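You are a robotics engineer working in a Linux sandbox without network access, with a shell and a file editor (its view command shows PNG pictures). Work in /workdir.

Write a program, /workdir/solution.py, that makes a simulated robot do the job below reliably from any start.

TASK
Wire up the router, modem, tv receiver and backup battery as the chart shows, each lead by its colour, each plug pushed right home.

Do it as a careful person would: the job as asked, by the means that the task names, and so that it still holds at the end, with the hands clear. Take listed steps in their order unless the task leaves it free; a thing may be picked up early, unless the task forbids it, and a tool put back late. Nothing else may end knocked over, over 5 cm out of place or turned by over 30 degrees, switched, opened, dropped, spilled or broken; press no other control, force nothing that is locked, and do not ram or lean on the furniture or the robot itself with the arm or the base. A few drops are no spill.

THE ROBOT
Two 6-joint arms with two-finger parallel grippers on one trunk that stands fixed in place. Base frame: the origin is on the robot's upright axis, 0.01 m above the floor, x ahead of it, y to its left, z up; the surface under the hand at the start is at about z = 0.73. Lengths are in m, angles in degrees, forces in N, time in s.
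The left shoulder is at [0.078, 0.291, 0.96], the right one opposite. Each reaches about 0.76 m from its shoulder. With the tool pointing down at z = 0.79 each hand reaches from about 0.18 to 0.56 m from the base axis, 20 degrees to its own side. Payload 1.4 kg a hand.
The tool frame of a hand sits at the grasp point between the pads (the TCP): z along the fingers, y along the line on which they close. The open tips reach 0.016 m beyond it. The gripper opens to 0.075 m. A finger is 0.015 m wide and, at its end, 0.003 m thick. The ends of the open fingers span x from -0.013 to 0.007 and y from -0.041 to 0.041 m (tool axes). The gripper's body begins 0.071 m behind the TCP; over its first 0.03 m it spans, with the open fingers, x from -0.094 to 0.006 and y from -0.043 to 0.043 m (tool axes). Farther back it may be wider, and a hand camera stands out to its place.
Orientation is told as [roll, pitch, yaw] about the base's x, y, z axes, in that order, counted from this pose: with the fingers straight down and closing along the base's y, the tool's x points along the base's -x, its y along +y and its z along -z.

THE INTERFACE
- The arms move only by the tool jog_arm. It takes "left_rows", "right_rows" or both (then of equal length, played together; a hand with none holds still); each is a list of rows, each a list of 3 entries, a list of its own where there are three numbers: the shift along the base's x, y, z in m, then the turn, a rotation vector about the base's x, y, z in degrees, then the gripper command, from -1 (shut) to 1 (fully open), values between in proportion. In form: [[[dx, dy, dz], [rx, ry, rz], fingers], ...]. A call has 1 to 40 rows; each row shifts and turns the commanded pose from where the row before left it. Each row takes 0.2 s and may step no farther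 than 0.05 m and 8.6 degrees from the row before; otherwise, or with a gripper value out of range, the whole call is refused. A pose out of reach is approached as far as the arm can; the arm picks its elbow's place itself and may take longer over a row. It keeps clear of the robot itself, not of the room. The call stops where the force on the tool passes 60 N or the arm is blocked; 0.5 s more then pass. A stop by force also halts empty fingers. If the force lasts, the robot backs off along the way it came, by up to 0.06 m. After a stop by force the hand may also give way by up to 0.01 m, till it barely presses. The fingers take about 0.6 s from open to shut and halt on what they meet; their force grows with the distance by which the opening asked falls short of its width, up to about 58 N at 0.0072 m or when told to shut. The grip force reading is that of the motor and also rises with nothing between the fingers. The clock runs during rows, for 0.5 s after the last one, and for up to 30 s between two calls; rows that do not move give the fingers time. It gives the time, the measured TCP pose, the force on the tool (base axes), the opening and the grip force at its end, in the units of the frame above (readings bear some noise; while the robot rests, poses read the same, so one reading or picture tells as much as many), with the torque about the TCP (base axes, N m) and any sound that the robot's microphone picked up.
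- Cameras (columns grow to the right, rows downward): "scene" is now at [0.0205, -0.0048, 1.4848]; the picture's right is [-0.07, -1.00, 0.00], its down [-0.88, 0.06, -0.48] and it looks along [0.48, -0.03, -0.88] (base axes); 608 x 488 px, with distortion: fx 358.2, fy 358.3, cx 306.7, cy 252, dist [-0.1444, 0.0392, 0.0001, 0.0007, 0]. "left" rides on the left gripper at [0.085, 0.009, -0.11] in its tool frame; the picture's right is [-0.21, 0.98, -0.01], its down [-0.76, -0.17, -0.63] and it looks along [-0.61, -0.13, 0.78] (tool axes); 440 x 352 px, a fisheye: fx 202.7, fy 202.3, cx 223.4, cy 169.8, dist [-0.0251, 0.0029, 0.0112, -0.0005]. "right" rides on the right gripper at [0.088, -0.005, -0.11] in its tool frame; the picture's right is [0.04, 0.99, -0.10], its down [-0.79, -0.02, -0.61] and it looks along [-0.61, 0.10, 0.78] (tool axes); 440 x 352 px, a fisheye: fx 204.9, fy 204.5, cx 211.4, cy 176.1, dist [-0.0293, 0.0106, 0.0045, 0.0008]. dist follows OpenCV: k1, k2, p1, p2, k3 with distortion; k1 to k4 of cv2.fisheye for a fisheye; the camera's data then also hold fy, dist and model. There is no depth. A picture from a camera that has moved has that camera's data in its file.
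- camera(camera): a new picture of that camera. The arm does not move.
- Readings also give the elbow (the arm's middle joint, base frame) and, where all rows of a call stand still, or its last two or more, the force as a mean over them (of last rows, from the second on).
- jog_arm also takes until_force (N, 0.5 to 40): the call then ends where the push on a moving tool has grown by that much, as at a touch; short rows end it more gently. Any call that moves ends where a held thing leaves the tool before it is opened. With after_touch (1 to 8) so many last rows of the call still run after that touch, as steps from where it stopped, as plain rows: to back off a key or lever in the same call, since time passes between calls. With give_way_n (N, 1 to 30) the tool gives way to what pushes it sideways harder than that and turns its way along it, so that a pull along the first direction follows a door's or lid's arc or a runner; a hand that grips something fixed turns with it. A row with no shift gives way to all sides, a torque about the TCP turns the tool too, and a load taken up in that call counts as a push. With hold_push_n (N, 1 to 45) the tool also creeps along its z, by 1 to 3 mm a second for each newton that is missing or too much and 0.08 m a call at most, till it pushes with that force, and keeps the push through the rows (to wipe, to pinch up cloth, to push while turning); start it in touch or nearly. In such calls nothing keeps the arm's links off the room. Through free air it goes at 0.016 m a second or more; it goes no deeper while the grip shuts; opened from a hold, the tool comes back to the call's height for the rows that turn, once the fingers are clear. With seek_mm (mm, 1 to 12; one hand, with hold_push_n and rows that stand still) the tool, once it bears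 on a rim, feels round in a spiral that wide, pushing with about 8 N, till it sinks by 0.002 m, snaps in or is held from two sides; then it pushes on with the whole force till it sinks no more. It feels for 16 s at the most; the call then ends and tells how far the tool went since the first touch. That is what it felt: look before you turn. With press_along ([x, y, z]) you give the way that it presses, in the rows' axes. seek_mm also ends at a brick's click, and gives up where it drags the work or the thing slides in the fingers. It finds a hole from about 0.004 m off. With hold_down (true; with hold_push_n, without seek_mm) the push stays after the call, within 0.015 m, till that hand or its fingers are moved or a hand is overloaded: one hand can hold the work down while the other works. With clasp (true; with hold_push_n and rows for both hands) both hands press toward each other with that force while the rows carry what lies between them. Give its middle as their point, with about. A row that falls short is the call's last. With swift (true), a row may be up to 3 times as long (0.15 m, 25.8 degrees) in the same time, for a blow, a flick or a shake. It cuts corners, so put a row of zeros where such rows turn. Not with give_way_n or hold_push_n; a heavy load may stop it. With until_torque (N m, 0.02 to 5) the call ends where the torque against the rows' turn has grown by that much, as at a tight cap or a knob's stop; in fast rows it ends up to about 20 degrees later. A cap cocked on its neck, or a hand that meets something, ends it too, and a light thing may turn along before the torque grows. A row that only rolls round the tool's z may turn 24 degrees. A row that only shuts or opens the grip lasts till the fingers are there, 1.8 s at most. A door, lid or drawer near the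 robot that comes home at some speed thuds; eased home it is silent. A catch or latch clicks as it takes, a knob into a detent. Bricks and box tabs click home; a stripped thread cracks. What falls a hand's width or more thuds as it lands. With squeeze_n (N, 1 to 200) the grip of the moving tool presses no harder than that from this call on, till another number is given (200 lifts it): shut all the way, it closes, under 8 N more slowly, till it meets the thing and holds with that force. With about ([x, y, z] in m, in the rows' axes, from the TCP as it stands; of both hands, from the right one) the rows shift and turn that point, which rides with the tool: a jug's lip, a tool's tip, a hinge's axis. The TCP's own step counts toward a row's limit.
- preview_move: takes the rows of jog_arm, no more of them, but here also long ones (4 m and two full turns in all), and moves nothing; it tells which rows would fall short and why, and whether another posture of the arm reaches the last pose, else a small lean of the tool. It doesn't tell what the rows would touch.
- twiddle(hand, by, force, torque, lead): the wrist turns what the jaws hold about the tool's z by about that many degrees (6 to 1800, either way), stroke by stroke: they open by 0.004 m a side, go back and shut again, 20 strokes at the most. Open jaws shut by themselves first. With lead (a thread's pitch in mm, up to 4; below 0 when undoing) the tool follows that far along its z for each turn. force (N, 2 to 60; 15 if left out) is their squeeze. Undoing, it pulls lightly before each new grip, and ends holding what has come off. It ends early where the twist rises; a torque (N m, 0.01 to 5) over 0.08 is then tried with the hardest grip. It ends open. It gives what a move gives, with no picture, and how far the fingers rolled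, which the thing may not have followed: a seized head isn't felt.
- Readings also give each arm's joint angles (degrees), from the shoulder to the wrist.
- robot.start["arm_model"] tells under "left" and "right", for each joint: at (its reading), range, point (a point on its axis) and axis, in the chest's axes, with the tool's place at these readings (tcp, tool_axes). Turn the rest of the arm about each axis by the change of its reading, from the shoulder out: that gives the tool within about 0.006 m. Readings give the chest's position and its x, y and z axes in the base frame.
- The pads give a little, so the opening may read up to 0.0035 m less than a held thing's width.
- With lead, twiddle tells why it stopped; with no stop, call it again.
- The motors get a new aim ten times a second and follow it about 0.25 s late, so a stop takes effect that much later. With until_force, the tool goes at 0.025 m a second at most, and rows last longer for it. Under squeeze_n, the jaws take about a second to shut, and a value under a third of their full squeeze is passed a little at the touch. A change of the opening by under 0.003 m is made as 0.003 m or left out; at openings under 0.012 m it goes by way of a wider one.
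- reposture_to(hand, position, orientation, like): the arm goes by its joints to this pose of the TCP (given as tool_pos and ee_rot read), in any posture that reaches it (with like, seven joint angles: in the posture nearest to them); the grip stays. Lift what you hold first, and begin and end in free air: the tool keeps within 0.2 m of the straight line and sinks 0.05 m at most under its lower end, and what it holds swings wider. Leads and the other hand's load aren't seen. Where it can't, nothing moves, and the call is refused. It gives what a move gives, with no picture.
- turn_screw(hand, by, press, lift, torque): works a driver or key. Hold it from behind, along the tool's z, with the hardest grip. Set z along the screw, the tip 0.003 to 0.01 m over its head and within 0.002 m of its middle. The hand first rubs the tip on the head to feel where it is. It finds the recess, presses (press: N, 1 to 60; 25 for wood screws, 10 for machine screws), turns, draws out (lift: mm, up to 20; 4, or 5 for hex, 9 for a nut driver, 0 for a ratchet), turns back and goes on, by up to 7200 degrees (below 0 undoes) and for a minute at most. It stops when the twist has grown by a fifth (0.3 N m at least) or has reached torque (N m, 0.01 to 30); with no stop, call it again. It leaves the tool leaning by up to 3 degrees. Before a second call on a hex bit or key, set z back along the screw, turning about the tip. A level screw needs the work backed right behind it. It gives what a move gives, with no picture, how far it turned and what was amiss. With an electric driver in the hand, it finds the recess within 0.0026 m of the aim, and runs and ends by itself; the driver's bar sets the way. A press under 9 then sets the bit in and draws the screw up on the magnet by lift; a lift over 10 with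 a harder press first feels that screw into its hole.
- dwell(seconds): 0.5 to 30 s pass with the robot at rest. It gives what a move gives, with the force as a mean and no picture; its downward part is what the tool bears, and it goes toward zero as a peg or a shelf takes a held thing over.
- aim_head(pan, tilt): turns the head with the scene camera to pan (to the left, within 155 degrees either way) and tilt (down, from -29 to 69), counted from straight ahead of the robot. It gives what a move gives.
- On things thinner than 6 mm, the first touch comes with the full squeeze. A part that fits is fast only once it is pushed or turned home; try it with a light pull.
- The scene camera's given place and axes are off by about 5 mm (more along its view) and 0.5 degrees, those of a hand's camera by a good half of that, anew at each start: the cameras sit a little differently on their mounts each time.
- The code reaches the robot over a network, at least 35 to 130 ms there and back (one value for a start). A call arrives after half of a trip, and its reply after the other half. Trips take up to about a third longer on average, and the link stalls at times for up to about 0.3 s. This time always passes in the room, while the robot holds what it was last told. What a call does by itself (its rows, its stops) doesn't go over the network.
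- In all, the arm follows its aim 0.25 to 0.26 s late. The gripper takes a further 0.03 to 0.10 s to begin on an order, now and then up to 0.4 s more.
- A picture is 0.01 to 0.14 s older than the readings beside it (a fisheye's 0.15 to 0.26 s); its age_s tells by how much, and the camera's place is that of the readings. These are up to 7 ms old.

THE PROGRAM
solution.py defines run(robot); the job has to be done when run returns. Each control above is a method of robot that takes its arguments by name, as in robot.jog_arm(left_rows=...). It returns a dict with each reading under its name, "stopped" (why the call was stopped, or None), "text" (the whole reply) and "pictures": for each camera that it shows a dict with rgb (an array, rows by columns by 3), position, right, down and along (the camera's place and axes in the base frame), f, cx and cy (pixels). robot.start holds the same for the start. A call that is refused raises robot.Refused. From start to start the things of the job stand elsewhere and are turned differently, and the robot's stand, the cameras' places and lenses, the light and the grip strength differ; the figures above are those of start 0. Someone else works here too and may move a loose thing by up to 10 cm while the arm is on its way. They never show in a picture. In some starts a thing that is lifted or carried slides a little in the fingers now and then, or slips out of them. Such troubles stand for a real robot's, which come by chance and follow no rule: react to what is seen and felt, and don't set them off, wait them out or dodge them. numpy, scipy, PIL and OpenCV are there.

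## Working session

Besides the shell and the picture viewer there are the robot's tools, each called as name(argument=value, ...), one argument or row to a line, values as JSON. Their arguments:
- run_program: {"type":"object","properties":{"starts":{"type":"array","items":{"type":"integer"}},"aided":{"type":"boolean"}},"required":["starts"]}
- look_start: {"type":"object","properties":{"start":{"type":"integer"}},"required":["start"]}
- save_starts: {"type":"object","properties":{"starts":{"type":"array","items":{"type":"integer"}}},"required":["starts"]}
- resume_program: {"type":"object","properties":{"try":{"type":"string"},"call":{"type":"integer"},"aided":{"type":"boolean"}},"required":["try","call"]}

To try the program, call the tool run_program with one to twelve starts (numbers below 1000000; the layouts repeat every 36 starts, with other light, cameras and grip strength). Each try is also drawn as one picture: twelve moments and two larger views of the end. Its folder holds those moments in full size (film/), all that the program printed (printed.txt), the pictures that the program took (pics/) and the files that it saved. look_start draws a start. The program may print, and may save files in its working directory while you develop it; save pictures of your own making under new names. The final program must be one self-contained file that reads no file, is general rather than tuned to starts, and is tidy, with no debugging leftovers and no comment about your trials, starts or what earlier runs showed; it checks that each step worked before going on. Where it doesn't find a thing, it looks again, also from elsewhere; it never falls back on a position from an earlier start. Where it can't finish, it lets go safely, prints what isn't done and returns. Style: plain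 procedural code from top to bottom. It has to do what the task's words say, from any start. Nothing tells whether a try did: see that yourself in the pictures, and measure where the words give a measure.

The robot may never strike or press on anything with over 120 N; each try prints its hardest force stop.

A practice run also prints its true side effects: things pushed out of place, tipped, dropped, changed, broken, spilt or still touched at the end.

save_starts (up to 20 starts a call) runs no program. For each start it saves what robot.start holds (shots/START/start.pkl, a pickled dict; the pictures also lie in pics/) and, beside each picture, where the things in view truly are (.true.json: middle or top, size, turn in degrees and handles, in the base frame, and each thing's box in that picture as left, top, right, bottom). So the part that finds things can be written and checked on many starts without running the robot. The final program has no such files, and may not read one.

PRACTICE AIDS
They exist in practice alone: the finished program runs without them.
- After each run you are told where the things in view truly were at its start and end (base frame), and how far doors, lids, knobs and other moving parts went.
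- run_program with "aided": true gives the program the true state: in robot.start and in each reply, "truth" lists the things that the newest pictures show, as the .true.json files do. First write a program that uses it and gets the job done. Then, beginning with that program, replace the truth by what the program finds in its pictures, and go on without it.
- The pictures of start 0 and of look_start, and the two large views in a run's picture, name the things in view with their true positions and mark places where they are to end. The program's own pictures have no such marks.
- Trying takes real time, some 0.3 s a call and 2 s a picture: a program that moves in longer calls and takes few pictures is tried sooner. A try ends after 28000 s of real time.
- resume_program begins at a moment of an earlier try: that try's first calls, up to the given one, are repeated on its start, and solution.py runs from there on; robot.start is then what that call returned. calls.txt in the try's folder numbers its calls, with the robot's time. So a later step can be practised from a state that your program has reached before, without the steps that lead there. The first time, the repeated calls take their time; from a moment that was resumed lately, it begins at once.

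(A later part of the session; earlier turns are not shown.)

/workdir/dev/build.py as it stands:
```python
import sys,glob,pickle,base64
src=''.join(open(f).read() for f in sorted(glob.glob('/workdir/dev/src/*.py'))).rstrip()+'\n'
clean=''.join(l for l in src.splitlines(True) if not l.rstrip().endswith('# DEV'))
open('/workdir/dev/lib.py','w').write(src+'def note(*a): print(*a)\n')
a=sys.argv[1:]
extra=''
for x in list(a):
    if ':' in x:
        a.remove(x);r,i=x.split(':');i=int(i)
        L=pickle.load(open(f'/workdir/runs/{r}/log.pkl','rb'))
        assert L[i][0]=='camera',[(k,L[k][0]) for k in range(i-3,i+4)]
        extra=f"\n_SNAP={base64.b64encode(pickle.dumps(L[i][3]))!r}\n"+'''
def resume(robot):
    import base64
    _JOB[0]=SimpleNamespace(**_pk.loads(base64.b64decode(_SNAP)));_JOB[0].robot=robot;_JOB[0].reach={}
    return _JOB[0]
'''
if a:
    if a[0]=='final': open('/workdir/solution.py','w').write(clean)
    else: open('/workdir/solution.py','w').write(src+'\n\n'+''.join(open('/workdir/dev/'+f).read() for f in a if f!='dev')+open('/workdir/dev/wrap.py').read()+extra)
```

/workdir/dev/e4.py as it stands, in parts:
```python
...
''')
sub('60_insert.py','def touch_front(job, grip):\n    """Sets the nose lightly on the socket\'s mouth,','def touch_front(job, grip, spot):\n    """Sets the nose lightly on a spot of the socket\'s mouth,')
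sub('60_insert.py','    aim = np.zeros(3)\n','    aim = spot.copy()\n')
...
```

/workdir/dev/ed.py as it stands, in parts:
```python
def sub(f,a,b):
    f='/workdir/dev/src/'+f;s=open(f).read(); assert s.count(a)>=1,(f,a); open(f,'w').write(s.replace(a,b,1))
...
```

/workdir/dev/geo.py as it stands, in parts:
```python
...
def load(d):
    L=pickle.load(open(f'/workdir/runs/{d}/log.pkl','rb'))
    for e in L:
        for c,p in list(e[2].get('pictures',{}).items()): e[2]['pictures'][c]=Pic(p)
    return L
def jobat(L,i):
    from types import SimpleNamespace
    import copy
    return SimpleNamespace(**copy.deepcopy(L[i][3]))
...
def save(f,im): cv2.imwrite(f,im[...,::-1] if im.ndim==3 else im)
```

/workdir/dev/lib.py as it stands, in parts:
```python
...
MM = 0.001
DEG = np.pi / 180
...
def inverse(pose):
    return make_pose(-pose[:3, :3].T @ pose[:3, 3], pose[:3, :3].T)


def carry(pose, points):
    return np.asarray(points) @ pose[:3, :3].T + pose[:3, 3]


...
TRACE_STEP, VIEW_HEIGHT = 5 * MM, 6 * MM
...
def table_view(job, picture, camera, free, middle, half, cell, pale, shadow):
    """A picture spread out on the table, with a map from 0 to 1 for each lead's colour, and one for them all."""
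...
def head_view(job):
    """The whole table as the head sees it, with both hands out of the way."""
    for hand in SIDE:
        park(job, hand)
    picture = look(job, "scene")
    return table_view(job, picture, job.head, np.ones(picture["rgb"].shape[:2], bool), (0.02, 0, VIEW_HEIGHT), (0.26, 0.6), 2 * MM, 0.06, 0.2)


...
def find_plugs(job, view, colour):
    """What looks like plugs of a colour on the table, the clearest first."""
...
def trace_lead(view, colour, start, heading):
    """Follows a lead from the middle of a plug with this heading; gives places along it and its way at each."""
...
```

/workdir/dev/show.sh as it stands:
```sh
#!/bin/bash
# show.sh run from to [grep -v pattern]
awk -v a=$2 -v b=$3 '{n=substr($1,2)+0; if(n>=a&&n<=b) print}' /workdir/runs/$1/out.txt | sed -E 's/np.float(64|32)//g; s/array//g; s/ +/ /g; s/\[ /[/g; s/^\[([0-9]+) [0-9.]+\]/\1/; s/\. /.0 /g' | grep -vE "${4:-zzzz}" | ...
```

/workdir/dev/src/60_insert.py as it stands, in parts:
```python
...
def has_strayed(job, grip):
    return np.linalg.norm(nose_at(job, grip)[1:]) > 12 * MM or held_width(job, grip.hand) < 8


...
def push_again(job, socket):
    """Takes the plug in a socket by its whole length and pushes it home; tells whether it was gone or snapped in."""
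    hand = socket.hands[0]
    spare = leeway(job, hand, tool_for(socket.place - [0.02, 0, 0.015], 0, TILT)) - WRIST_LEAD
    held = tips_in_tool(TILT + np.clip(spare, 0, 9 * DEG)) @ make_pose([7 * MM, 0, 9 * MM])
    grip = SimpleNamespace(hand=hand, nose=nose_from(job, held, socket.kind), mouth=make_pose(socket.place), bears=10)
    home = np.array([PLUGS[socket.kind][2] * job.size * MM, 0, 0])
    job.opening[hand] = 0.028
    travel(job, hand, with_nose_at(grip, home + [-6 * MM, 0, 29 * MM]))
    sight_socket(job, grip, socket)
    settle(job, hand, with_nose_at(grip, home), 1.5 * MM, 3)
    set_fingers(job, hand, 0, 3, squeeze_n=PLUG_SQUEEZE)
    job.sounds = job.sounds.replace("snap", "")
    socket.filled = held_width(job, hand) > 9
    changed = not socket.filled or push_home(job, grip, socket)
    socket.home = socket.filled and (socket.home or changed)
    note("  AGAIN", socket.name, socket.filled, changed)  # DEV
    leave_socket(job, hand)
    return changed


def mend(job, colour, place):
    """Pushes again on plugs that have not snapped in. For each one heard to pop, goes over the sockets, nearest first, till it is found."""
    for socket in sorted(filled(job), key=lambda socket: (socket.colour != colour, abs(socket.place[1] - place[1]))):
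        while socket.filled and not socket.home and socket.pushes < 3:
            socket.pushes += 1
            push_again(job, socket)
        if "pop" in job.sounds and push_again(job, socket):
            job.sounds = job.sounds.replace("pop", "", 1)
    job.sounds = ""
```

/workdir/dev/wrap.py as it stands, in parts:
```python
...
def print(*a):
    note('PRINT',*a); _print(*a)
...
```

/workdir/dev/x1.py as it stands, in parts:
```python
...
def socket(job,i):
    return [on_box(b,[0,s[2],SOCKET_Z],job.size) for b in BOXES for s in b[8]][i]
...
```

```bash
cd /workdir/dev; W=200 ./show.sh 039_start45 16 163
```

```text
16 touch [3.1 0.9 0.3]
17 light [3.8 1.4 0.8]
18 push 6 0 0 [4.8 2.3 0.1 0.1 0.1 0.1] 6 F[6.4 -1.1 -2.3] w9.9 T[0.476, -0.015, 0.77] -90.0 91
19 push 10 0 0 [6.3 2.7 -0.7 -0.2 0.3 0.0 ] 11 F[9.7 -2.4 -1.2] w9.9 T[0.477, -0.015, 0.769] -90.0 90
20 push 10 0 0 [6.3 3.0 -1.2 0.1 0.4 -0.1] 10 F[10.8 0.0 -1.7] w9.9 T[0.477, -0.015, 0.769] -91.0 90
21 push 15 1 0 [7.5 4.5 -1.5 0.3 0.5 -0.1] 14 F[14.7 -0.2 -2.3] w9.9 T[0.478, -0.015, 0.769] -91.0 90
23 rest [6.6 -0.3 -0.6] F[0.6 -0.1 -0.7] w9.9 T[0.478, -0.015, 0.769] -91.0 90
23 IN False BACKUP BATTERY 9 V green round left off [-2.4 -0.3 -0.6]
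29 sight [0.56 1.04 1.15 0.06 -0.5 0.13] nose [5.66 -0.42 35.77] F[1.4 0.4 -2.0 ] w27.9 T[0.478, -0.015, 0.769] -91.0 90
34 push 10 -3 0 [9.9 -2.7 0.5 -0.6 -2.2 0.0 ] 9 F[10.5 0.3 -2.0 ] w10.1 T[0.478, -0.015, 0.768] -90.0 93
35 push 15 -1 0 [10.8 -3.4 -0.0 -0.4 -1.7 -0.1] 12 F[14.9 0.4 -3.4] w10.3 T[0.479, -0.015, 0.768] -89.0 92
36 push 18 -2 0 [10.9 -3.8 0.4 -0.4 -1.5 -0.1] 18 F[19.5 0.7 -3.4] w10.3 T[0.479, -0.015, 0.768] -89.0 92
37 push 20 -1 0 [11.5 -4.1 -0.3 -0.4 -0.9 0.1] 17 F[19.7 0.3 -3.1] w10.3 T[0.48, -0.015, 0.769] -89.0 92
38 heard snap
38 push 21 3 0 [14.4 -4.0 -0.9 0.3 1.9 -0.1] 18 F[19.2 -0.1 -1.6] w10.3 T[0.483, -0.015, 0.77] -89.0 89
40 rest [14.5 -1.7 1.3] F[0.5 0.1 -0.8] w10.3 T[0.483, -0.015, 0.77] -89.0 89
40 AGAIN BACKUP BATTERY 9 V True True
```

```bash
cd /workdir/dev; export OMP_NUM_THREADS=1; python3 - <<'E'
from ed import *
f='60_insert.py'
sub(f,'''    hand = socket.hands[0]
''','''    hand = socket.hands[socket.pushes % len(socket.hands)]
    socket.pushes += 1
''')
sub(f,'''socket.pushes < 3:
            socket.pushes += 1
''','''socket.pushes < 4:
''')
sub(f,'[1:]) > 12 * MM or','[1:]) > 14 * MM or')
from geo import *
L=load('037_start46');print(len(L),L[-1][0])
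E
cat > xa.py <<'E'
def finish(job):
    job.state=job.robot.dwell(seconds=0.5)
    for k in (0,1,5,9): push_again(job,job.sockets[k])
    head_view(job)
E
tail -1 ../runs/037_start46/out.txt; tail -2 ../runs/037_start46/calls.txt
```

```text
407 camera
[401 739.8]   IN True TV RECEIVER LAN blue network left off [ 5.6 -1.8 -0.8]
405 745.9 s reposture_to
406 746.3 s camera
```

```bash
cd /workdir/dev; python3 build.py dev xa.py 037_start46:406
```

```text
(no output)
```

resume_program(
  try="037_start46",
  call=406,
  aided=true,
)

```text
start 46: the program ran to its end; ended at 883 s after 98 calls; force stops 0; side effects: none; picture: runs/040_start46/film.png
truly, at the start (base frame, m): blue lead middle [0.564, 0.615, 0.752]; blue network plug middle [0.46, 0.644, 0.756], turned 63.0 degrees; blue network plug middle [0.478, 0.68, 0.756], turned 63.0 degrees; red lead middle [0.426, 0.45, 0.752]; red round plug middle [0.319, 0.299, 0.756], turned 116.0 degrees; red flat plug middle [0.331, 0.388, 0.755], turned 143.0 degrees; green lead middle [0.474, 0.032, 0.752]; green round plug middle [0.422, 0.127, 0.756], turned 37.0 degrees; green round plug middle [0.459, 0.135, 0.756], turned 49.0 degrees; black lead middle [0.498, -0.19, 0.752]; black round plug middle [0.467, -0.298, 0.756], turned 152.0 degrees; black round plug middle [0.4, -0.242, 0.756], turned 127.0 degrees; yellow lead middle [0.607, -0.115, 0.752]; yellow network plug middle [0.45, -0.102, 0.756], turned 78.0 degrees; yellow network plug middle [0.46, -0.064, 0.756], turned 73.0 degrees
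truly, at the end (base frame, m): blue lead middle [0.355, 0.319, 0.764]; blue network plug middle [0.452, 0.368, 0.777], turned -79.0 degrees; blue network plug middle [0.466, 0.294, 0.777], turned -79.0 degrees; red lead middle [0.345, 0.233, 0.76]; red round plug middle [0.44, 0.418, 0.777], turned -79.0 degrees; red flat plug middle [0.496, 0.127, 0.778], turned -79.0 degrees; green lead middle [0.392, 0.138, 0.761]; green round plug middle [0.482, 0.197, 0.777], turned -79.0 degrees; green round plug middle [0.505, 0.079, 0.777], turned -80.0 degrees; black lead middle [0.428, -0.027, 0.765]; black round plug middle [0.529, -0.044, 0.777], turned -79.0 degrees; black round plug middle [0.515, 0.03, 0.777], turned -79.0 degrees; yellow lead middle [0.436, 0.069, 0.764]; yellow network plug middle [0.475, 0.246, 0.777], turned -79.0 degrees; yellow network plug middle [0.54, -0.094, 0.778], turned -79.0 degrees
```

```bash
cd /workdir/dev; W=130 ./show.sh 040_start46 0 163 | sed -E 's/T\[0\./T[./; s/, 0\./ ./g'
```

```text
3 sight [-0.38 -0.38 0.93 0.06 -0.07 0.18] nose [5.72 3.82 32.97] F[3.8 0.3 -4.6] w29.8 T[.44 .418 .777] -79.0 90
6 push 10 -2 0 [9.0 -1.0 0.1 -0.4 -0.4 -0.3] 13 F[15.7 0.2 -7.2] w10.3 T[.44 .418 .777] -79.0 91
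7 push 15 -1 0 [8.6 -2.5 0.2 -0.5 -0.4 -0.2] 17 F[20.1 0.4 -7.9] w10.3 T[.44 .418 .777] -79.0 91
8 push 18 -3 0 [8.4 -2.7 0.1 -0.2 -1.9 -0.2] 21 F[24.3 0.3 -8.3] w10.3 T[.44 .418 .777] -79.0 92
9 push 20 -1 0 [8.4 -2.8 0.1 -0.2 -0.9 -0.1] 21 F[22.3 0.2 -5.7] w10.3 T[.44 .418 .777] -79.0 91
10 push 21 1 0 [8.6 -3.2 -0.4 -0.2 1.0 -0.4] 22 F[21.1 0.3 -3.5] w10.3 T[.44 .418 .777] -79.0 90
11 push 22 0 2 [8.5 -3.0 -0.8 0.1 1.0 1.0 ] 25 F[26.1 -0.1 -7.3] w10.3 T[.44 .417 .777] -78.0 90
12 push 23 0 -2 [8.5 -2.9 -0.7 -0.6 0.6 -1.4] 27 F[26.8 0.9 -6.8] w10.3 T[.44 .418 .777] -80.0 91
13 push 24 -3 0 [8.1 -3.1 -0.4 -0.5 -1.3 -0.1] 28 F[30.0 0.4 -8.7] w10.3 T[.44 .418 .777] -79.0 92
14 push 25 1 0 [8.6 -3.3 -0.5 -0.3 0.8 -0.5] 25 F[23.4 0.3 -3.3] w10.3 T[.44 .418 .777] -79.0 90
15 push 25 4 0 [8.5 -3.2 -2.3 -0.3 4.1 -0.3] 25 F[23.5 -0.1 -5.3] w10.1 T[.44 .418 .777] -79.0 90
16 push 26 11 0 [8.6 -3.4 -5.2 -0.2 11.1 -0.2] 25 F[23.0 -0.2 -8.6] w10.6 T[.44 .418 .777] -79.0 90
17 push 27 14 2 [8.6 -2.9 -7.2 0.0 13.9 1.0 ] 25 F[23.2 -0.7 -10.9] w10.6 T[.44 .418 .777] -78.0 90
18 push 28 12 -2 [9.0 -3.1 -7.0 -0.2 13.4 -1.7] 29 F[25.7 0.6 -11.5] w10.6 T[.44 .418 .777] -80.0 91
19 push 30 9 0 [9.0 -3.3 -6.1 -0.3 10.3 -0.3] 29 F[26.1 -0.1 -9.4] w10.6 T[.44 .418 .776] -78.0 94
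20 push 30 13 0 [8.5 -3.1 -7.2 0.0 13.5 -0.1] 26 F[23.0 -0.2 -9.6] w10.6 T[.44 .418 .777] -78.0 91
22 rest [10.0 -0.1 -5.8] F[-0.1 -0.0 0.5] w10.6 T[.44 .418 .777] -78.0 91
22 AGAIN TV RECEIVER POWER True False
26 sight [-0.16 -0.46 0.87 -0.03 -0.31 -0.04] nose [10.36 0.68 33.89] F[4.2 -0.0 -5.2] w27.6 T[.452 .368 .777] -79.0 90
29 push 10 -2 0 [13.6 1.4 0.3 -0.2 -0.6 0.3] 13 F[15.8 0.1 -7.5] w13.0 T[.451 .368 .777] -79.0 91
30 push 15 -1 0 [12.8 1.3 0.1 -0.4 -0.5 0.2] 16 F[19.5 0.5 -7.6] w13.0 T[.451 .368 .777] -79.0 91
31 push 18 -3 0 [12.8 0.7 0.1 -0.3 -1.4 0.2] 21 F[23.7 0.7 -7.7] w12.7 T[.451 .368 .777] -79.0 92
32 push 20 -1 0 [12.9 0.9 -0.3 -0.4 -0.7 0.2] 21 F[21.1 0.6 -4.6] w12.7 T[.452 .368 .777] -79.0 91
33 push 21 2 0 [12.6 -0.2 -0.6 -0.2 2.4 0.1] 23 F[19.6 0.6 -0.6] w12.7 T[.452 .368 .778] -79.0 89
34 push 22 0 2 [12.5 -0.5 -0.6 0.1 1.6 1.2] 26 F[26.6 -0.3 -8.2] w12.7 T[.452 .368 .778] -78.0 89
35 push 23 0 -2 [12.9 0.8 -0.6 -0.0 0.9 -1.3] 27 F[27.9 0.3 -7.8] w12.7 T[.451 .368 .777] -81.0 90
36 push 24 -3 0 [12.5 -0.7 -0.4 -0.7 -1.2 -0.0 ] 28 F[30.1 0.2 -8.8] w12.7 T[.451 .368 .777] -79.0 92
37 STOPPED left stopped in row 2 (left hand): the arm was blocked; the commanded pose is now the measured one {}
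37 push 25 1 0 [13.6 0.2 0.9 -0.0 1.2 -0.2] 0 F[0.0 0.0 0.] w12.7 T[.451 .368 .778] -79.0 89
38 push 25 2 0 [12.7 -0.4 -1.6 -0.3 2.0 0.1] 24 F[23.7 0.1 -4.9] w12.7 T[.452 .368 .778] -79.0 89
39 push 26 9 0 [12.7 -1.0 -5.6 0.2 9.7 -0.0 ] 25 F[22.5 0.3 -6.7] w12.7 T[.452 .368 .778] -79.0 88
40 push 27 13 2 [12.4 -0.3 -8.2 0.4 13.8 1.3] 26 F[23.2 -0.7 -10.5] w13.0 T[.452 .368 .778] -79.0 88
41 STOPPED left stopped in row 2 (left hand): the arm was blocked; the commanded pose is now the measured one {}
41 push 28 12 -2 [13.4 0.9 -7.2 0.0 13.6 -1.1] 0 F[0.0 0.0 0.] w12.7 T[.451 .368 .778] -80.0 89
42 STOPPED left stopped in row 15 (left hand): the arm was blocked; the commanded pose is now the measured one {}
42 push 30 9 0 [13.9 -0.1 -6.5 -0.3 10.4 -0.4] 0 F[0.0 0.0 0.] w12.7 T[.451 .368 .777] -79.0 92
43 push 30 13 0 [12.4 -0.9 -9.2 -0.0 13.4 0.2] 25 F[22.4 0.1 -9.0 ] w12.7 T[.452 .368 .777] -79.0 90
45 rest [14.3 -0.0 -7.2] F[-0.2 0.1 0.5] w12.7 T[.452 .368 .777] -79.0 90
45 AGAIN TV RECEIVER LAN True False
49 sight [-0.97 -0.93 0.56 -0.05 -0.1 0.15] nose [13.52 -1.04 38.89] F[-0.3 -0.5 -1.7] w29.8 T[.496 .127 .777] -79.0 90
54 push 10 -5 0 [15.9 4.6 2.9 1.2 -4.5 -0.1] 9 F[10.4 -0.8 -2.1] w14.9 T[.496 .127 .776] -79.0 93
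55 push 15 -4 0 [16.5 6.5 3.0 1.1 -4.4 0.1] 12 F[17.2 -1.7 -5.3] w14.9 T[.496 .127 .776] -79.0 93
56 push 18 -6 0 [16.5 6.9 3.1 1.0 -5.7 0.0 ] 16 F[20.2 -1.0 -3.9] w14.9 T[.496 .127 .776] -79.0 94
57 push 20 -5 0 [16.7 7.9 3.3 1.2 -4.8 0.2] 16 F[21.4 -1.5 -5.1] w14.9 T[.496 .127 .776] -79.0 94
58 push 21 -3 0 [17.0 8.1 2.8 1.3 -3.5 0.1] 16 F[21.5 -1.3 -4.7] w14.9 T[.496 .127 .777] -79.0 92
59 push 22 -4 2 [16.6 8.0 2.3 1.2 -3.5 0.7] 17 F[22.5 -1.2 -4.5] w14.9 T[.496 .126 .777] -79.0 92
60 push 23 -4 -2 [17.0 8.0 2.9 1.3 -3.7 -1.4] 21 F[24.1 -1.1 -2.9] w14.9 T[.496 .127 .777] -81.0 92
61 push 24 -7 0 [16.2 8.1 2.9 1.0 -6.3 -0.2] 20 F[25.9 -1.5 -4.5] w14.9 T[.496 .127 .776] -80.0 95
62 push 25 -3 0 [17.1 9.2 2.9 1.3 -4.0 0.1] 20 F[24.8 -1.3 -3.6] w14.9 T[.496 .127 .777] -79.0 93
63 push 25 0 0 [17.5 9.1 1.9 1.1 -0.8 -0.0 ] 20 F[24.3 -1.0 -4.2] w14.9 T[.496 .127 .777] -79.0 90
64 push 26 5 0 [17.2 9.1 0.6 1.0 4.1 0.1] 23 F[25.3 -0.9 -5.2] w14.9 T[.496 .126 .779] -79.0 85
65 push 27 4 2 [16.8 8.9 0.1 1.0 4.6 0.8] 23 F[26.3 -1.5 -6.3] w14.6 T[.496 .126 .779] -79.0 85
66 push 28 3 -2 [17.6 9.1 1.0 1.2 3.6 -0.9] 27 F[27.2 -0.6 -2.8] w14.9 T[.496 .127 .778] -80.0 87
67 STOPPED left stopped in row 1 (left hand): the arm was blocked; the commanded pose is now the measured one {}
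67 push 30 -2 0 [16.1 2.8 1.7 0.2 4.4 -1.6] 0 F[0.0 0.0 0.] w14.9 T[.495 .127 .779] -81.0 86
68 push 30 1 0 [17.4 9.8 0.3 0.3 1.3 0.6] 24 F[27.5 -0.5 -4.8] w14.9 T[.496 .127 .778] -79.0 89
70 rest [16.5 3.1 1.8] F[-0.2 0.1 -0.1] w14.9 T[.496 .127 .778] -79.0 89
70 AGAIN BACKUP BATTERY 5 V True False
76 sight [0.4 0.38 0.03 0.09 -0.31 0.03] nose [12.97 3.27 35.55] F[3.0 0.3 -2.5] w28.1 T[.54, -0.093 .777] -80.0 91
81 push 10 2 0 [16.8 -1.5 -4.9 -0.5 3.8 0.0 ] 15 F[12.1 0.6 -2.5] w13.0 T[.54, -0.094 .778] -79.0 88
82 push 15 6 0 [16.3 -1.8 -7.0 -0.2 7.1 -0.5] 21 F[16.1 0.4 -1.6] w12.7 T[.54, -0.094 .778] -79.0 87
83 push 18 7 0 [16.2 -1.7 -7.7 -0.3 8.0 -0.5] 24 F[18.1 -0.2 -0.9] w12.7 T[.54, -0.094 .778] -79.0 87
84 push 20 10 0 [16.1 -2.0 -10.2 -0.3 11.3 -0.3] 28 F[20.2 -0.1 -1.1] w12.7 T[.54, -0.094 .778] -79.0 87
85 push 21 12 0 [15.9 -2.1 -11.2 -0.4 13.3 -0.1] 28 F[21.0 0.0 -4.4] w12.7 T[.54, -0.094 .778] -78.0 87
86 push 22 10 2 [15.9 -1.8 -10.6 -0.5 12.1 1.3] 31 F[23.3 0.1 -4.9] w12.7 T[.54, -0.094 .778] -77.0 89
87 push 23 9 -2 [16.2 -2.3 -10.9 -0.6 11.0 -1.5] 31 F[23.6 0.6 -5.8] w12.7 T[.54, -0.093 .777] -80.0 90
88 push 24 7 0 [16.5 -2.2 -10.6 -0.3 8.9 -0.3] 30 F[24.5 0.1 -6.7] w12.7 T[.54, -0.094 .777] -79.0 92
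89 push 25 11 0 [16.1 -2.2 -11.2 -0.1 12.3 -0.1] 28 F[22.3 -0.1 -8.0 ] w12.7 T[.54, -0.094 .778] -78.0 89
90 push 25 14 0 [15.7 -1.9 -12.3 -0.3 15.4 -0.1] 28 F[21.7 0.1 -8.4] w12.7 T[.54, -0.094 .778] -78.0 87
91 push 26 17 0 [15.1 -1.7 -13.9 -0.4 18.5 -0.0 ] 28 F[20.9 0.2 -8.0 ] w12.7 T[.54, -0.094 .778] -78.0 87
93 rest [14.8 -1.3 -13.4] F[1.5 0.1 -0.2] w12.7 T[.54, -0.094 .778] -78.0 87
93 AGAIN MODEM LAN True False
```

```bash
cd /workdir/dev; export OMP_NUM_THREADS=1; cat sm.sh; W=125 ./show.sh 037_start47 267 500 "push|light|touch|feel|sight|rest" | sed -E 's/F\[[^]]*\]//; s/T\[0\./T[./; s/, 0\./ ./g'
```

```text
#!/bin/bash
for r in "$@"; do echo "== $r"; grep -E '\] +(NEXT|TURN|out at|lay at|IN|AGAIN|STOPPED|heard [^s]|Trace|HAUL)' /workdir/runs/$r/out.txt | sed -E 's/np.float(64|32)//g; s/array//g; s/ +/ /g; s/\[ /[/g; s/^\[([0-9]+) [0-9.]+\]/\1/; s/\.([] ])/\1/g; s/([0-9]{2})\.[0-9]+/\1/g; s/(BACKUP |TV )//; s/ IN True.*/ IN/; s/network/net/; s/STOPPED.*out of reach.*/OOR/; s/STOPPED.*blocked.*/BLK/; s/NEXT //; s/ to (BATT|ROUT|RECE|MODE)[A-Z]+ / >\1./; s/ cost/ c/; s/ at / /' | cut -c1-${W:-90} | awk '/>|TURN|HAUL/{printf "\n%s",$0;next}{$1="";printf ";%s",$0}END{print ""}'; done
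267 TURN black [-141.0 -470.] -159 ('right', -3, 15, 50)
269 see lead [-5.4 -404.0 ] 176 score 0.87 crowd 0.17
273 down: floor -2.9 miss [2.09 2.3 0.0 ]  w17.5 T[.518, -0.234 .765] -94.0 91
274 shut: width 4.1 ahead 4.2 z -2.8  w3.0 T[.518, -0.234 .765] -94.0 91
275 out at [-60.0 -222.21] -35 h 275 cost 2.7
282 TURN black [-97.0 -196.] -59 ('left', -6, 15, 40)
284 see lead [-165.4 -52.4] -20 score 0.64 crowd 0.4
286 down: floor 1.6 miss [1.36 0.62 0.0 ]  w18.5 T[.533, -0.012 .765] -94.0 92
287 shut: width 4.3 ahead 1.4 z 1.4  w3.2 T[.533, -0.012 .765] -94.0 92
288 out at [-60.0 -179.63] -39 h 267 cost 1.9
295 NEXT black round [-84.0 -164.] 99 0.59 L 81 to MODEM POWER 2
295 grip ('right', 'FINAL')
297 see round [-76.5 -160.2] 90 score 0.56 crowd 0.0
300 down: floor -1.0 miss [2.03 1.54 0.02]  w22.7 T[.454, -0.145 .744] 180.0 90
301 shut: width 11.4 ahead 12.1 z -0.8  w10.0 T[.455, -0.145 .744] 176.0 90
319 IN False MODEM POWER black round right off [-0.0 -9.1 0.3]
327 AGAIN MODEM POWER False True
332 TURN black [-60.0 -234.] -67 ('right', -3, 15, 60)
334 see lead [-121.0 -133.] -83 score 0.92 crowd 0.07
336 down: floor -0.5 miss [0.41 1.05 0.0 ]  w18.0 T[.491, -0.186 .746] 61.0 84
337 shut: width 4.3 ahead 1.8 z -0.4  w3.2 T[.488, -0.182 .746] 67.0 84
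338 out at [-60.0 -233.95] -44 h 283 cost 2.4
345 NEXT black round [-118.0 -146.] -23 0.59 L 63 to MODEM POWER 1
345 grip ('right', (3, 15 .04, (2.8)))
347 see lead [-148.6 -122.7] -53 score 1.0 crowd 0.07
349 down: floor -0.1 miss [1.76 0.29 0.0 ]  w19.2 T[.404, -0.104 .744] 61.0 90
350 shut: width 5.4 ahead 5.7 z -0.0  w4.3 T[.401, -0.11 .744] 38.0 89
351 lay at [-124.0 -250.] from -23 to -70 cost 1.3
352 laid  w4.3 T[.415, -0.239 .748] 21.0 89
357 NEXT black round [-106.0 -310.] -88 0.73 L 68 to BACKUP BATTERY 12 V 2
357 grip ('right', 'FINAL')
359 see round [-106.8 -315.2] -74 score 0.76 crowd 0.08
361 down: floor -0.2 miss [1.8 0.81 0.0 ]  w23.2 T[.416, -0.28 .744] -164.0 90
362 shut: width 11.4 ahead 12.7 z -0.3  w10.0 T[.413, -0.281 .744] -168.0 90
377 heard snap
379 IN True BACKUP BATTERY 12 V black round right off [2.4 1.0 -2.1]
384 NEXT black round [-130.0 -210.] -45 0.61 L 69 to MODEM POWER 0
384 grip ('right', (0, 15 .0, (0.8)))
386 see round [-129.2 -207.7] -38 score 0.45 crowd 0.08
388 down: floor -0.7 miss [1.59 0.43 0.0 ]  w23.0 T[.393, -0.165 .745] 35.0 86
389 shut: width 11.7 ahead 4.2 z -0.3  w10.3 T[.393, -0.163 .745] 48.0 87
390 lay at [-101.0 -300.] from -38 to -70 cost 1.3
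391 laid  w10.0 T[.422, -0.249 .751] 18.0 87
396 NEXT black round [-110.0 -260.] -207 0.56 L 67 to MODEM POWER 1
396 grip ('right', (3, 15 .0, (0.0)))
398 see round [-104.8 -262.2] 153 score 0.66 crowd 0.08
400 down: floor -1.1 miss [1.54 0.4 0.0 ]  w23.2 T[.421, -0.23 .745] 55.0 84
401 shut: width 11.7 ahead 4.9 z -0.9  w10.3 T[.421, -0.231 .745] 57.0 85
402 lay at [-101.0 -300.] from -207 to -70 cost 1.2
403 laid  w10.3 T[.428, -0.267 .751] -166.0 86
408 NEXT black round [-114.0 -192.] -54 0.44 L 50 to MODEM POWER 2
408 grip ('right', (0, 15 .0, (1.7)))
410 see round [-113.3 -194.2] -59 score 0.67 crowd 0.47
412 down: floor -0.7 miss [2.5 0.91 0.0 ]  w23.2 T[.426, -0.258 .744] 134.0 90
413 shut: width 4.8 ahead 6.1 z -0.8  w3.7 T[.427, -0.256 .744] 132.0 90
414 lay at [-147.0 -250.] from -59 to -30 cost 2.0
415 laid  w3.7 T[.455, -0.282 .744] 172.0 90
420 NEXT black round [-168.0 -160.] -217 0.42 L 30 to MODEM POWER 3
420 grip ('right', (3, 15 .07, (2.8)))
422 see lead [-105.8 -156.7] -153 score 0.98 crowd 0.12
424 down: floor -0.4 miss [2.86 0.78 0.01]  w16.8 T[.526, -0.109 .765] -91.0 91
425 shut: width 4.1 ahead 4.1 z -0.5  w3.0 T[.526, -0.109 .765] -91.0 91
426 lay at [-101.0 -250.] from -217 to -50 cost 2.6
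427 laid  w3.2 T[.518, -0.234 .766] -96.0 89
432 NEXT black None [-144.0 -323.] -85 0 L 53 to MODEM POWER 4
432 HAUL False ('right' .1, ((0.77166325061801), ([-0.19, -0.12 .0 ]), (2.6179938779914944)))
434 see lead [-79.6 -261.0 ] -144 score 0.99 crowd 0.0
437 down: floor -1.4 miss [3.05 1.85 0.01]  w16.3 T[.518, -0.234 .766] -97.0 89
438 shut: width 4.3 ahead 7.0 z -1.3  w3.2 T[.518, -0.234 .766] -97.0 89
446 NEXT black round [-104.0 -172.] -74 0.73 L 61 to MODEM POWER 5
446 grip ('right', 'FINAL')
448 see round [-103.3 -173.5] -74 score 0.77 crowd 0.21
450 down: floor -0.9 miss [2.03 1.02 0.0 ]  w23.0 T[.431, -0.139 .744] -168.0 90
451 shut: width 11.7 ahead 5.6 z -0.8  w10.3 T[.427, -0.14 .744] -167.0 90
452 lay at [-101.0 -300.] from -74 to -60 cost 1.1
453 laid  w10.3 T[.426, -0.265 .75] -154.0 91
458 NEXT black round [-166.0 -192.] -102 0.38 L 35 to MODEM POWER 6
458 grip ('right', (3, 15 .0, (0.7)))
460 see round [-168.2 -187.5] -104 score 0.54 crowd 0.06
463 down: floor 0.5 miss [0.04 1.14 0.0 ]  w23.2 T[.424, -0.258 .744] 169.0 90
464 shut: width 3.0 ahead 4.3 z 0.3  w2.0 T[.426, -0.256 .744] 163.0 90
465 lay at [-124.0 -350.] from -104 to -70 cost 4.4
466 laid  w1.3 T[.461, -0.229 .749] -167.0 66
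471 NEXT black None [-106.0 -234.] 30 0 L 60 to MODEM POWER 7
471 grip ('right', (0, 15 .03, (1.8)))
473 see lead [-132.3 -249.8] 56 score 0.99 crowd 0.0
475 down: floor -0.2 miss [1.85 0.64 0.01]  w17.3 T[.423, -0.169 .747] -158.0 74
476 shut: width 4.3 ahead 6.3 z -0.5  w3.2 T[.414, -0.165 .747] -150.0 75
477 lay at [-78.0 -300.] from 30 to -70 cost 1.0
478 laid  w3.0 T[.478, -0.306 .746] 83.0 81
483 TURN blue [-131.0 411.] -147 ('left', -3, 33, 50)
485 see lead [-9.5 516.9] -156 score 0.86 crowd 0.2
487 down: floor -0.8 miss [1.05 0.67 0.04]  w19.5 T[.438 .462 .744] 119.0 90
488 shut: width 3.6 ahead 4.4 z -0.9  w2.5 T[.438 .462 .744] 124.0 90
489 out at [-60.0 218.6] 59 h 275 cost 1.8
496 NEXT blue network [-88.0 158.] 63 0.73 L 84 to TV RECEIVER LAN 1
496 grip ('left', (0, 15 .0, (1.4)))
498 see network [-88.8 158.0 ] 57 score 0.79 crowd 0.48
500 down: floor 7.9 miss [2.76 0.53 0.0 ]  w25.3 T[.469 .188 .744] -40.0 90
```

```bash
cd /workdir/dev; export OMP_NUM_THREADS=1; cat hs.py; rm -f /tmp/m.png; python3 hs.py 037_start47 267-500
```

```text
from lib import *
from geo import *
import sys
ims=[]
for a in sys.argv[1:]:
    if '_' in a: r=a;L=load(r);continue
    lo,hi=(a.split('-')*2)[:2]
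    for i,pic in pics(L,'scene'):
        if not int(lo)<=i<=int(hi) or L[i][3] is None or 'head' not in L[i][3]: continue
        job=jobat(L,i);c=.0026
        g=np.stack(np.meshgrid(np.arange(.2,-.32,-c),np.arange(.6,-.6,-c),[.006],indexing='ij'),-1)[:,:,0]
        im=sample(pic['rgb'],project(pic,job.head,g));im=np.uint8(np.clip(im*(150/np.median(im)),0,255));cv2.putText(im,r[9:]+':'+str(i),(3,14),0,.5,(255,0,255));ims.append(np.pad(im,((1,1),(1,1),(0,0))))
n=min(4,len(ims));ims+=[ims[0]*0]*(-len(ims)%n)
save('/tmp/m.png',np.vstack([np.hstack(ims[i:i+n]) for i in range(0,len(ims),n)]))
```

View /tmp/m.png

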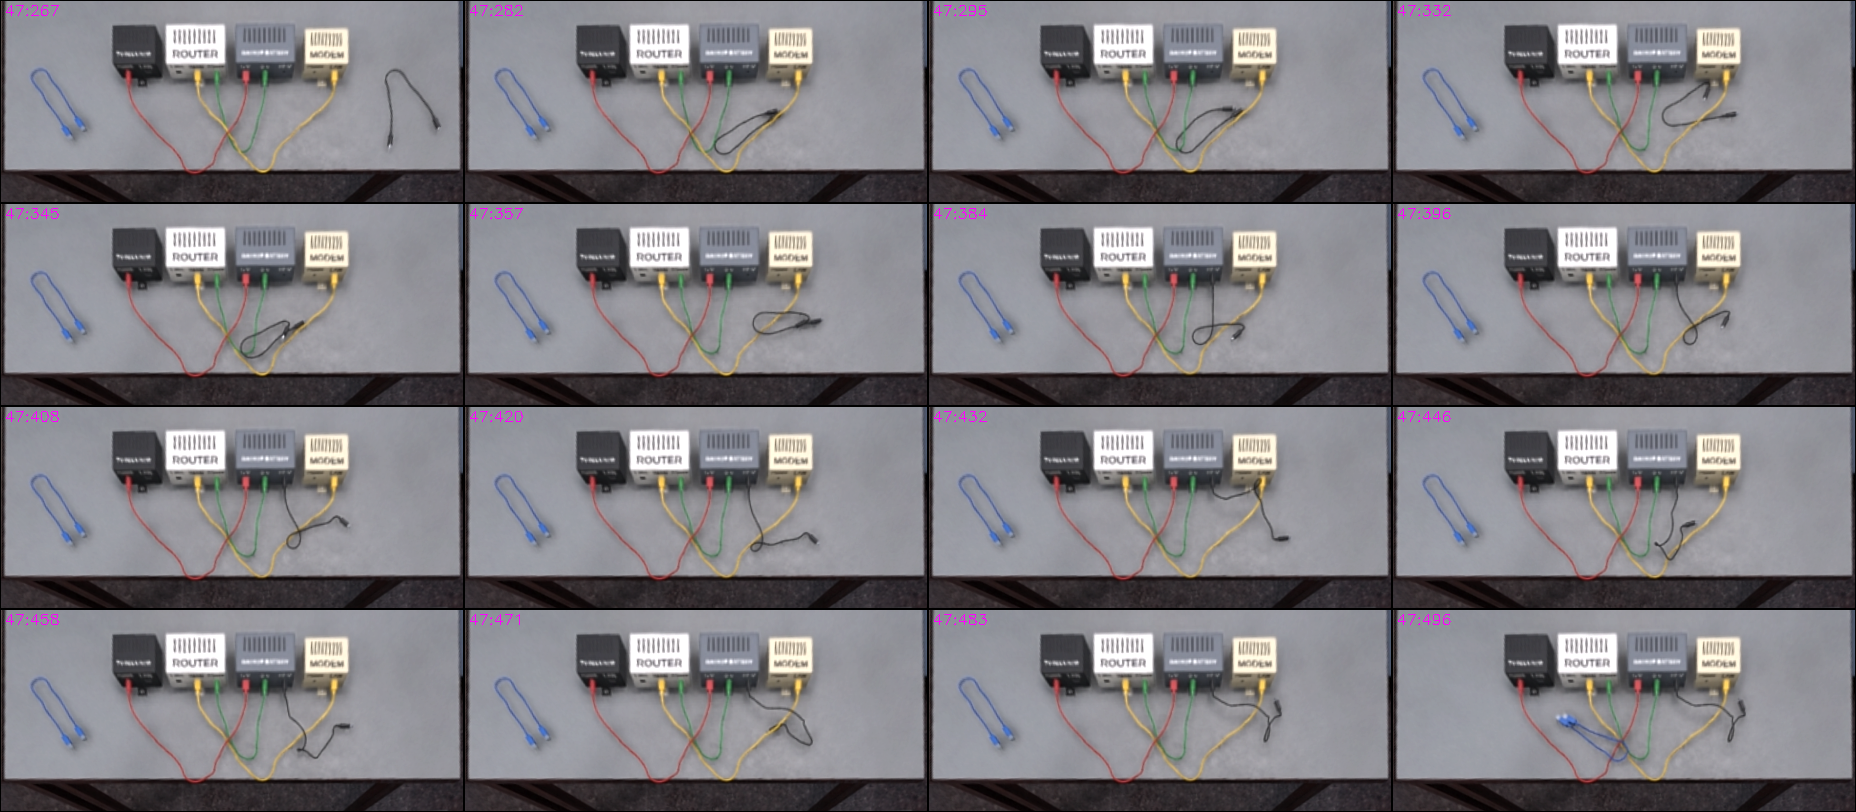

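```bash
cd /workdir/dev; export OMP_NUM_THREADS=1; python3 build.py; cat > bk.py <<'E'
from lib import *
from geo import *
import sys
r=sys.argv[1];L=load(r);ims=[];col=sys.argv[2]
for i in map(int,sys.argv[3:]):
    job=jobat(L,i);pic=L[i][2]['pictures']['scene']
    v=job.scene=table_view(job,pic,job.head,np.ones(pic['rgb'].shape[:2],bool),(0.02,0,VIEW_HEIGHT),(0.26,0.6),2*MM,0.06,0.2)
    P=find_plugs(job,v,col)
    print(i,[((p.place[:2]/MM).round().tolist(),round(p.heading/DEG),round(p.score,2),len(trace_lead(v,col,p.place,p.heading)[0])) for p in P])
    T=[carry(inverse(job.row),t['centre']) for t in L[i][2].get('truth',[]) if col in t['name'] and 'plug' in t['name']]
    print('    true',[(t/MM).round().tolist() for t in T])
    c=int((np.mean(T,0)[1]+0.6)/0.002);sl=np.s_[0:130,max(c-70,0):max(c-70,0)+140]
    a=np.uint8(np.clip(v.rgb[sl]*150,0,255));b=np.uint8(np.dstack([v.maps[col][sl]*255]*3))
    ims.append(cv2.resize(np.vstack([b,a])[::-1,::-1],None,fx=2.4,fy=2.4,interpolation=cv2.INTER_NEAREST))
save('/tmp/m.png',np.hstack(ims))
E
rm /tmp/m.png; python3 bk.py 037_start47 black 408 420 432 458 471
```

```text
408 [([-90.0, -280.0], 45, 0.58, 5), ([-114.0, -192.0], 306, 0.44, 50)]
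    true [[-94.0, -287.0, 8.0], [-7.0, -129.0, 29.0]]
420 [([-134.0, -296.0], 39, 0.61, 5), ([-168.0, -160.0], 143, 0.42, 30)]
    true [[-138.0, -301.0, 8.0], [-7.0, -129.0, 29.0]]
432 [([-144.0, -310.0], 101, 0.74, 5)]
    true [[-136.0, -315.0, 8.0], [-8.0, -129.0, 30.0]]
458 [([-100.0, -280.0], 85, 0.67, 6), ([-166.0, -192.0], 258, 0.38, 35)]
    true [[-96.0, -288.0, 8.0], [-8.0, -129.0, 30.0]]
471 []
    true [[-105.0, -198.0, 11.0], [-8.0, -129.0, 30.0]]
```

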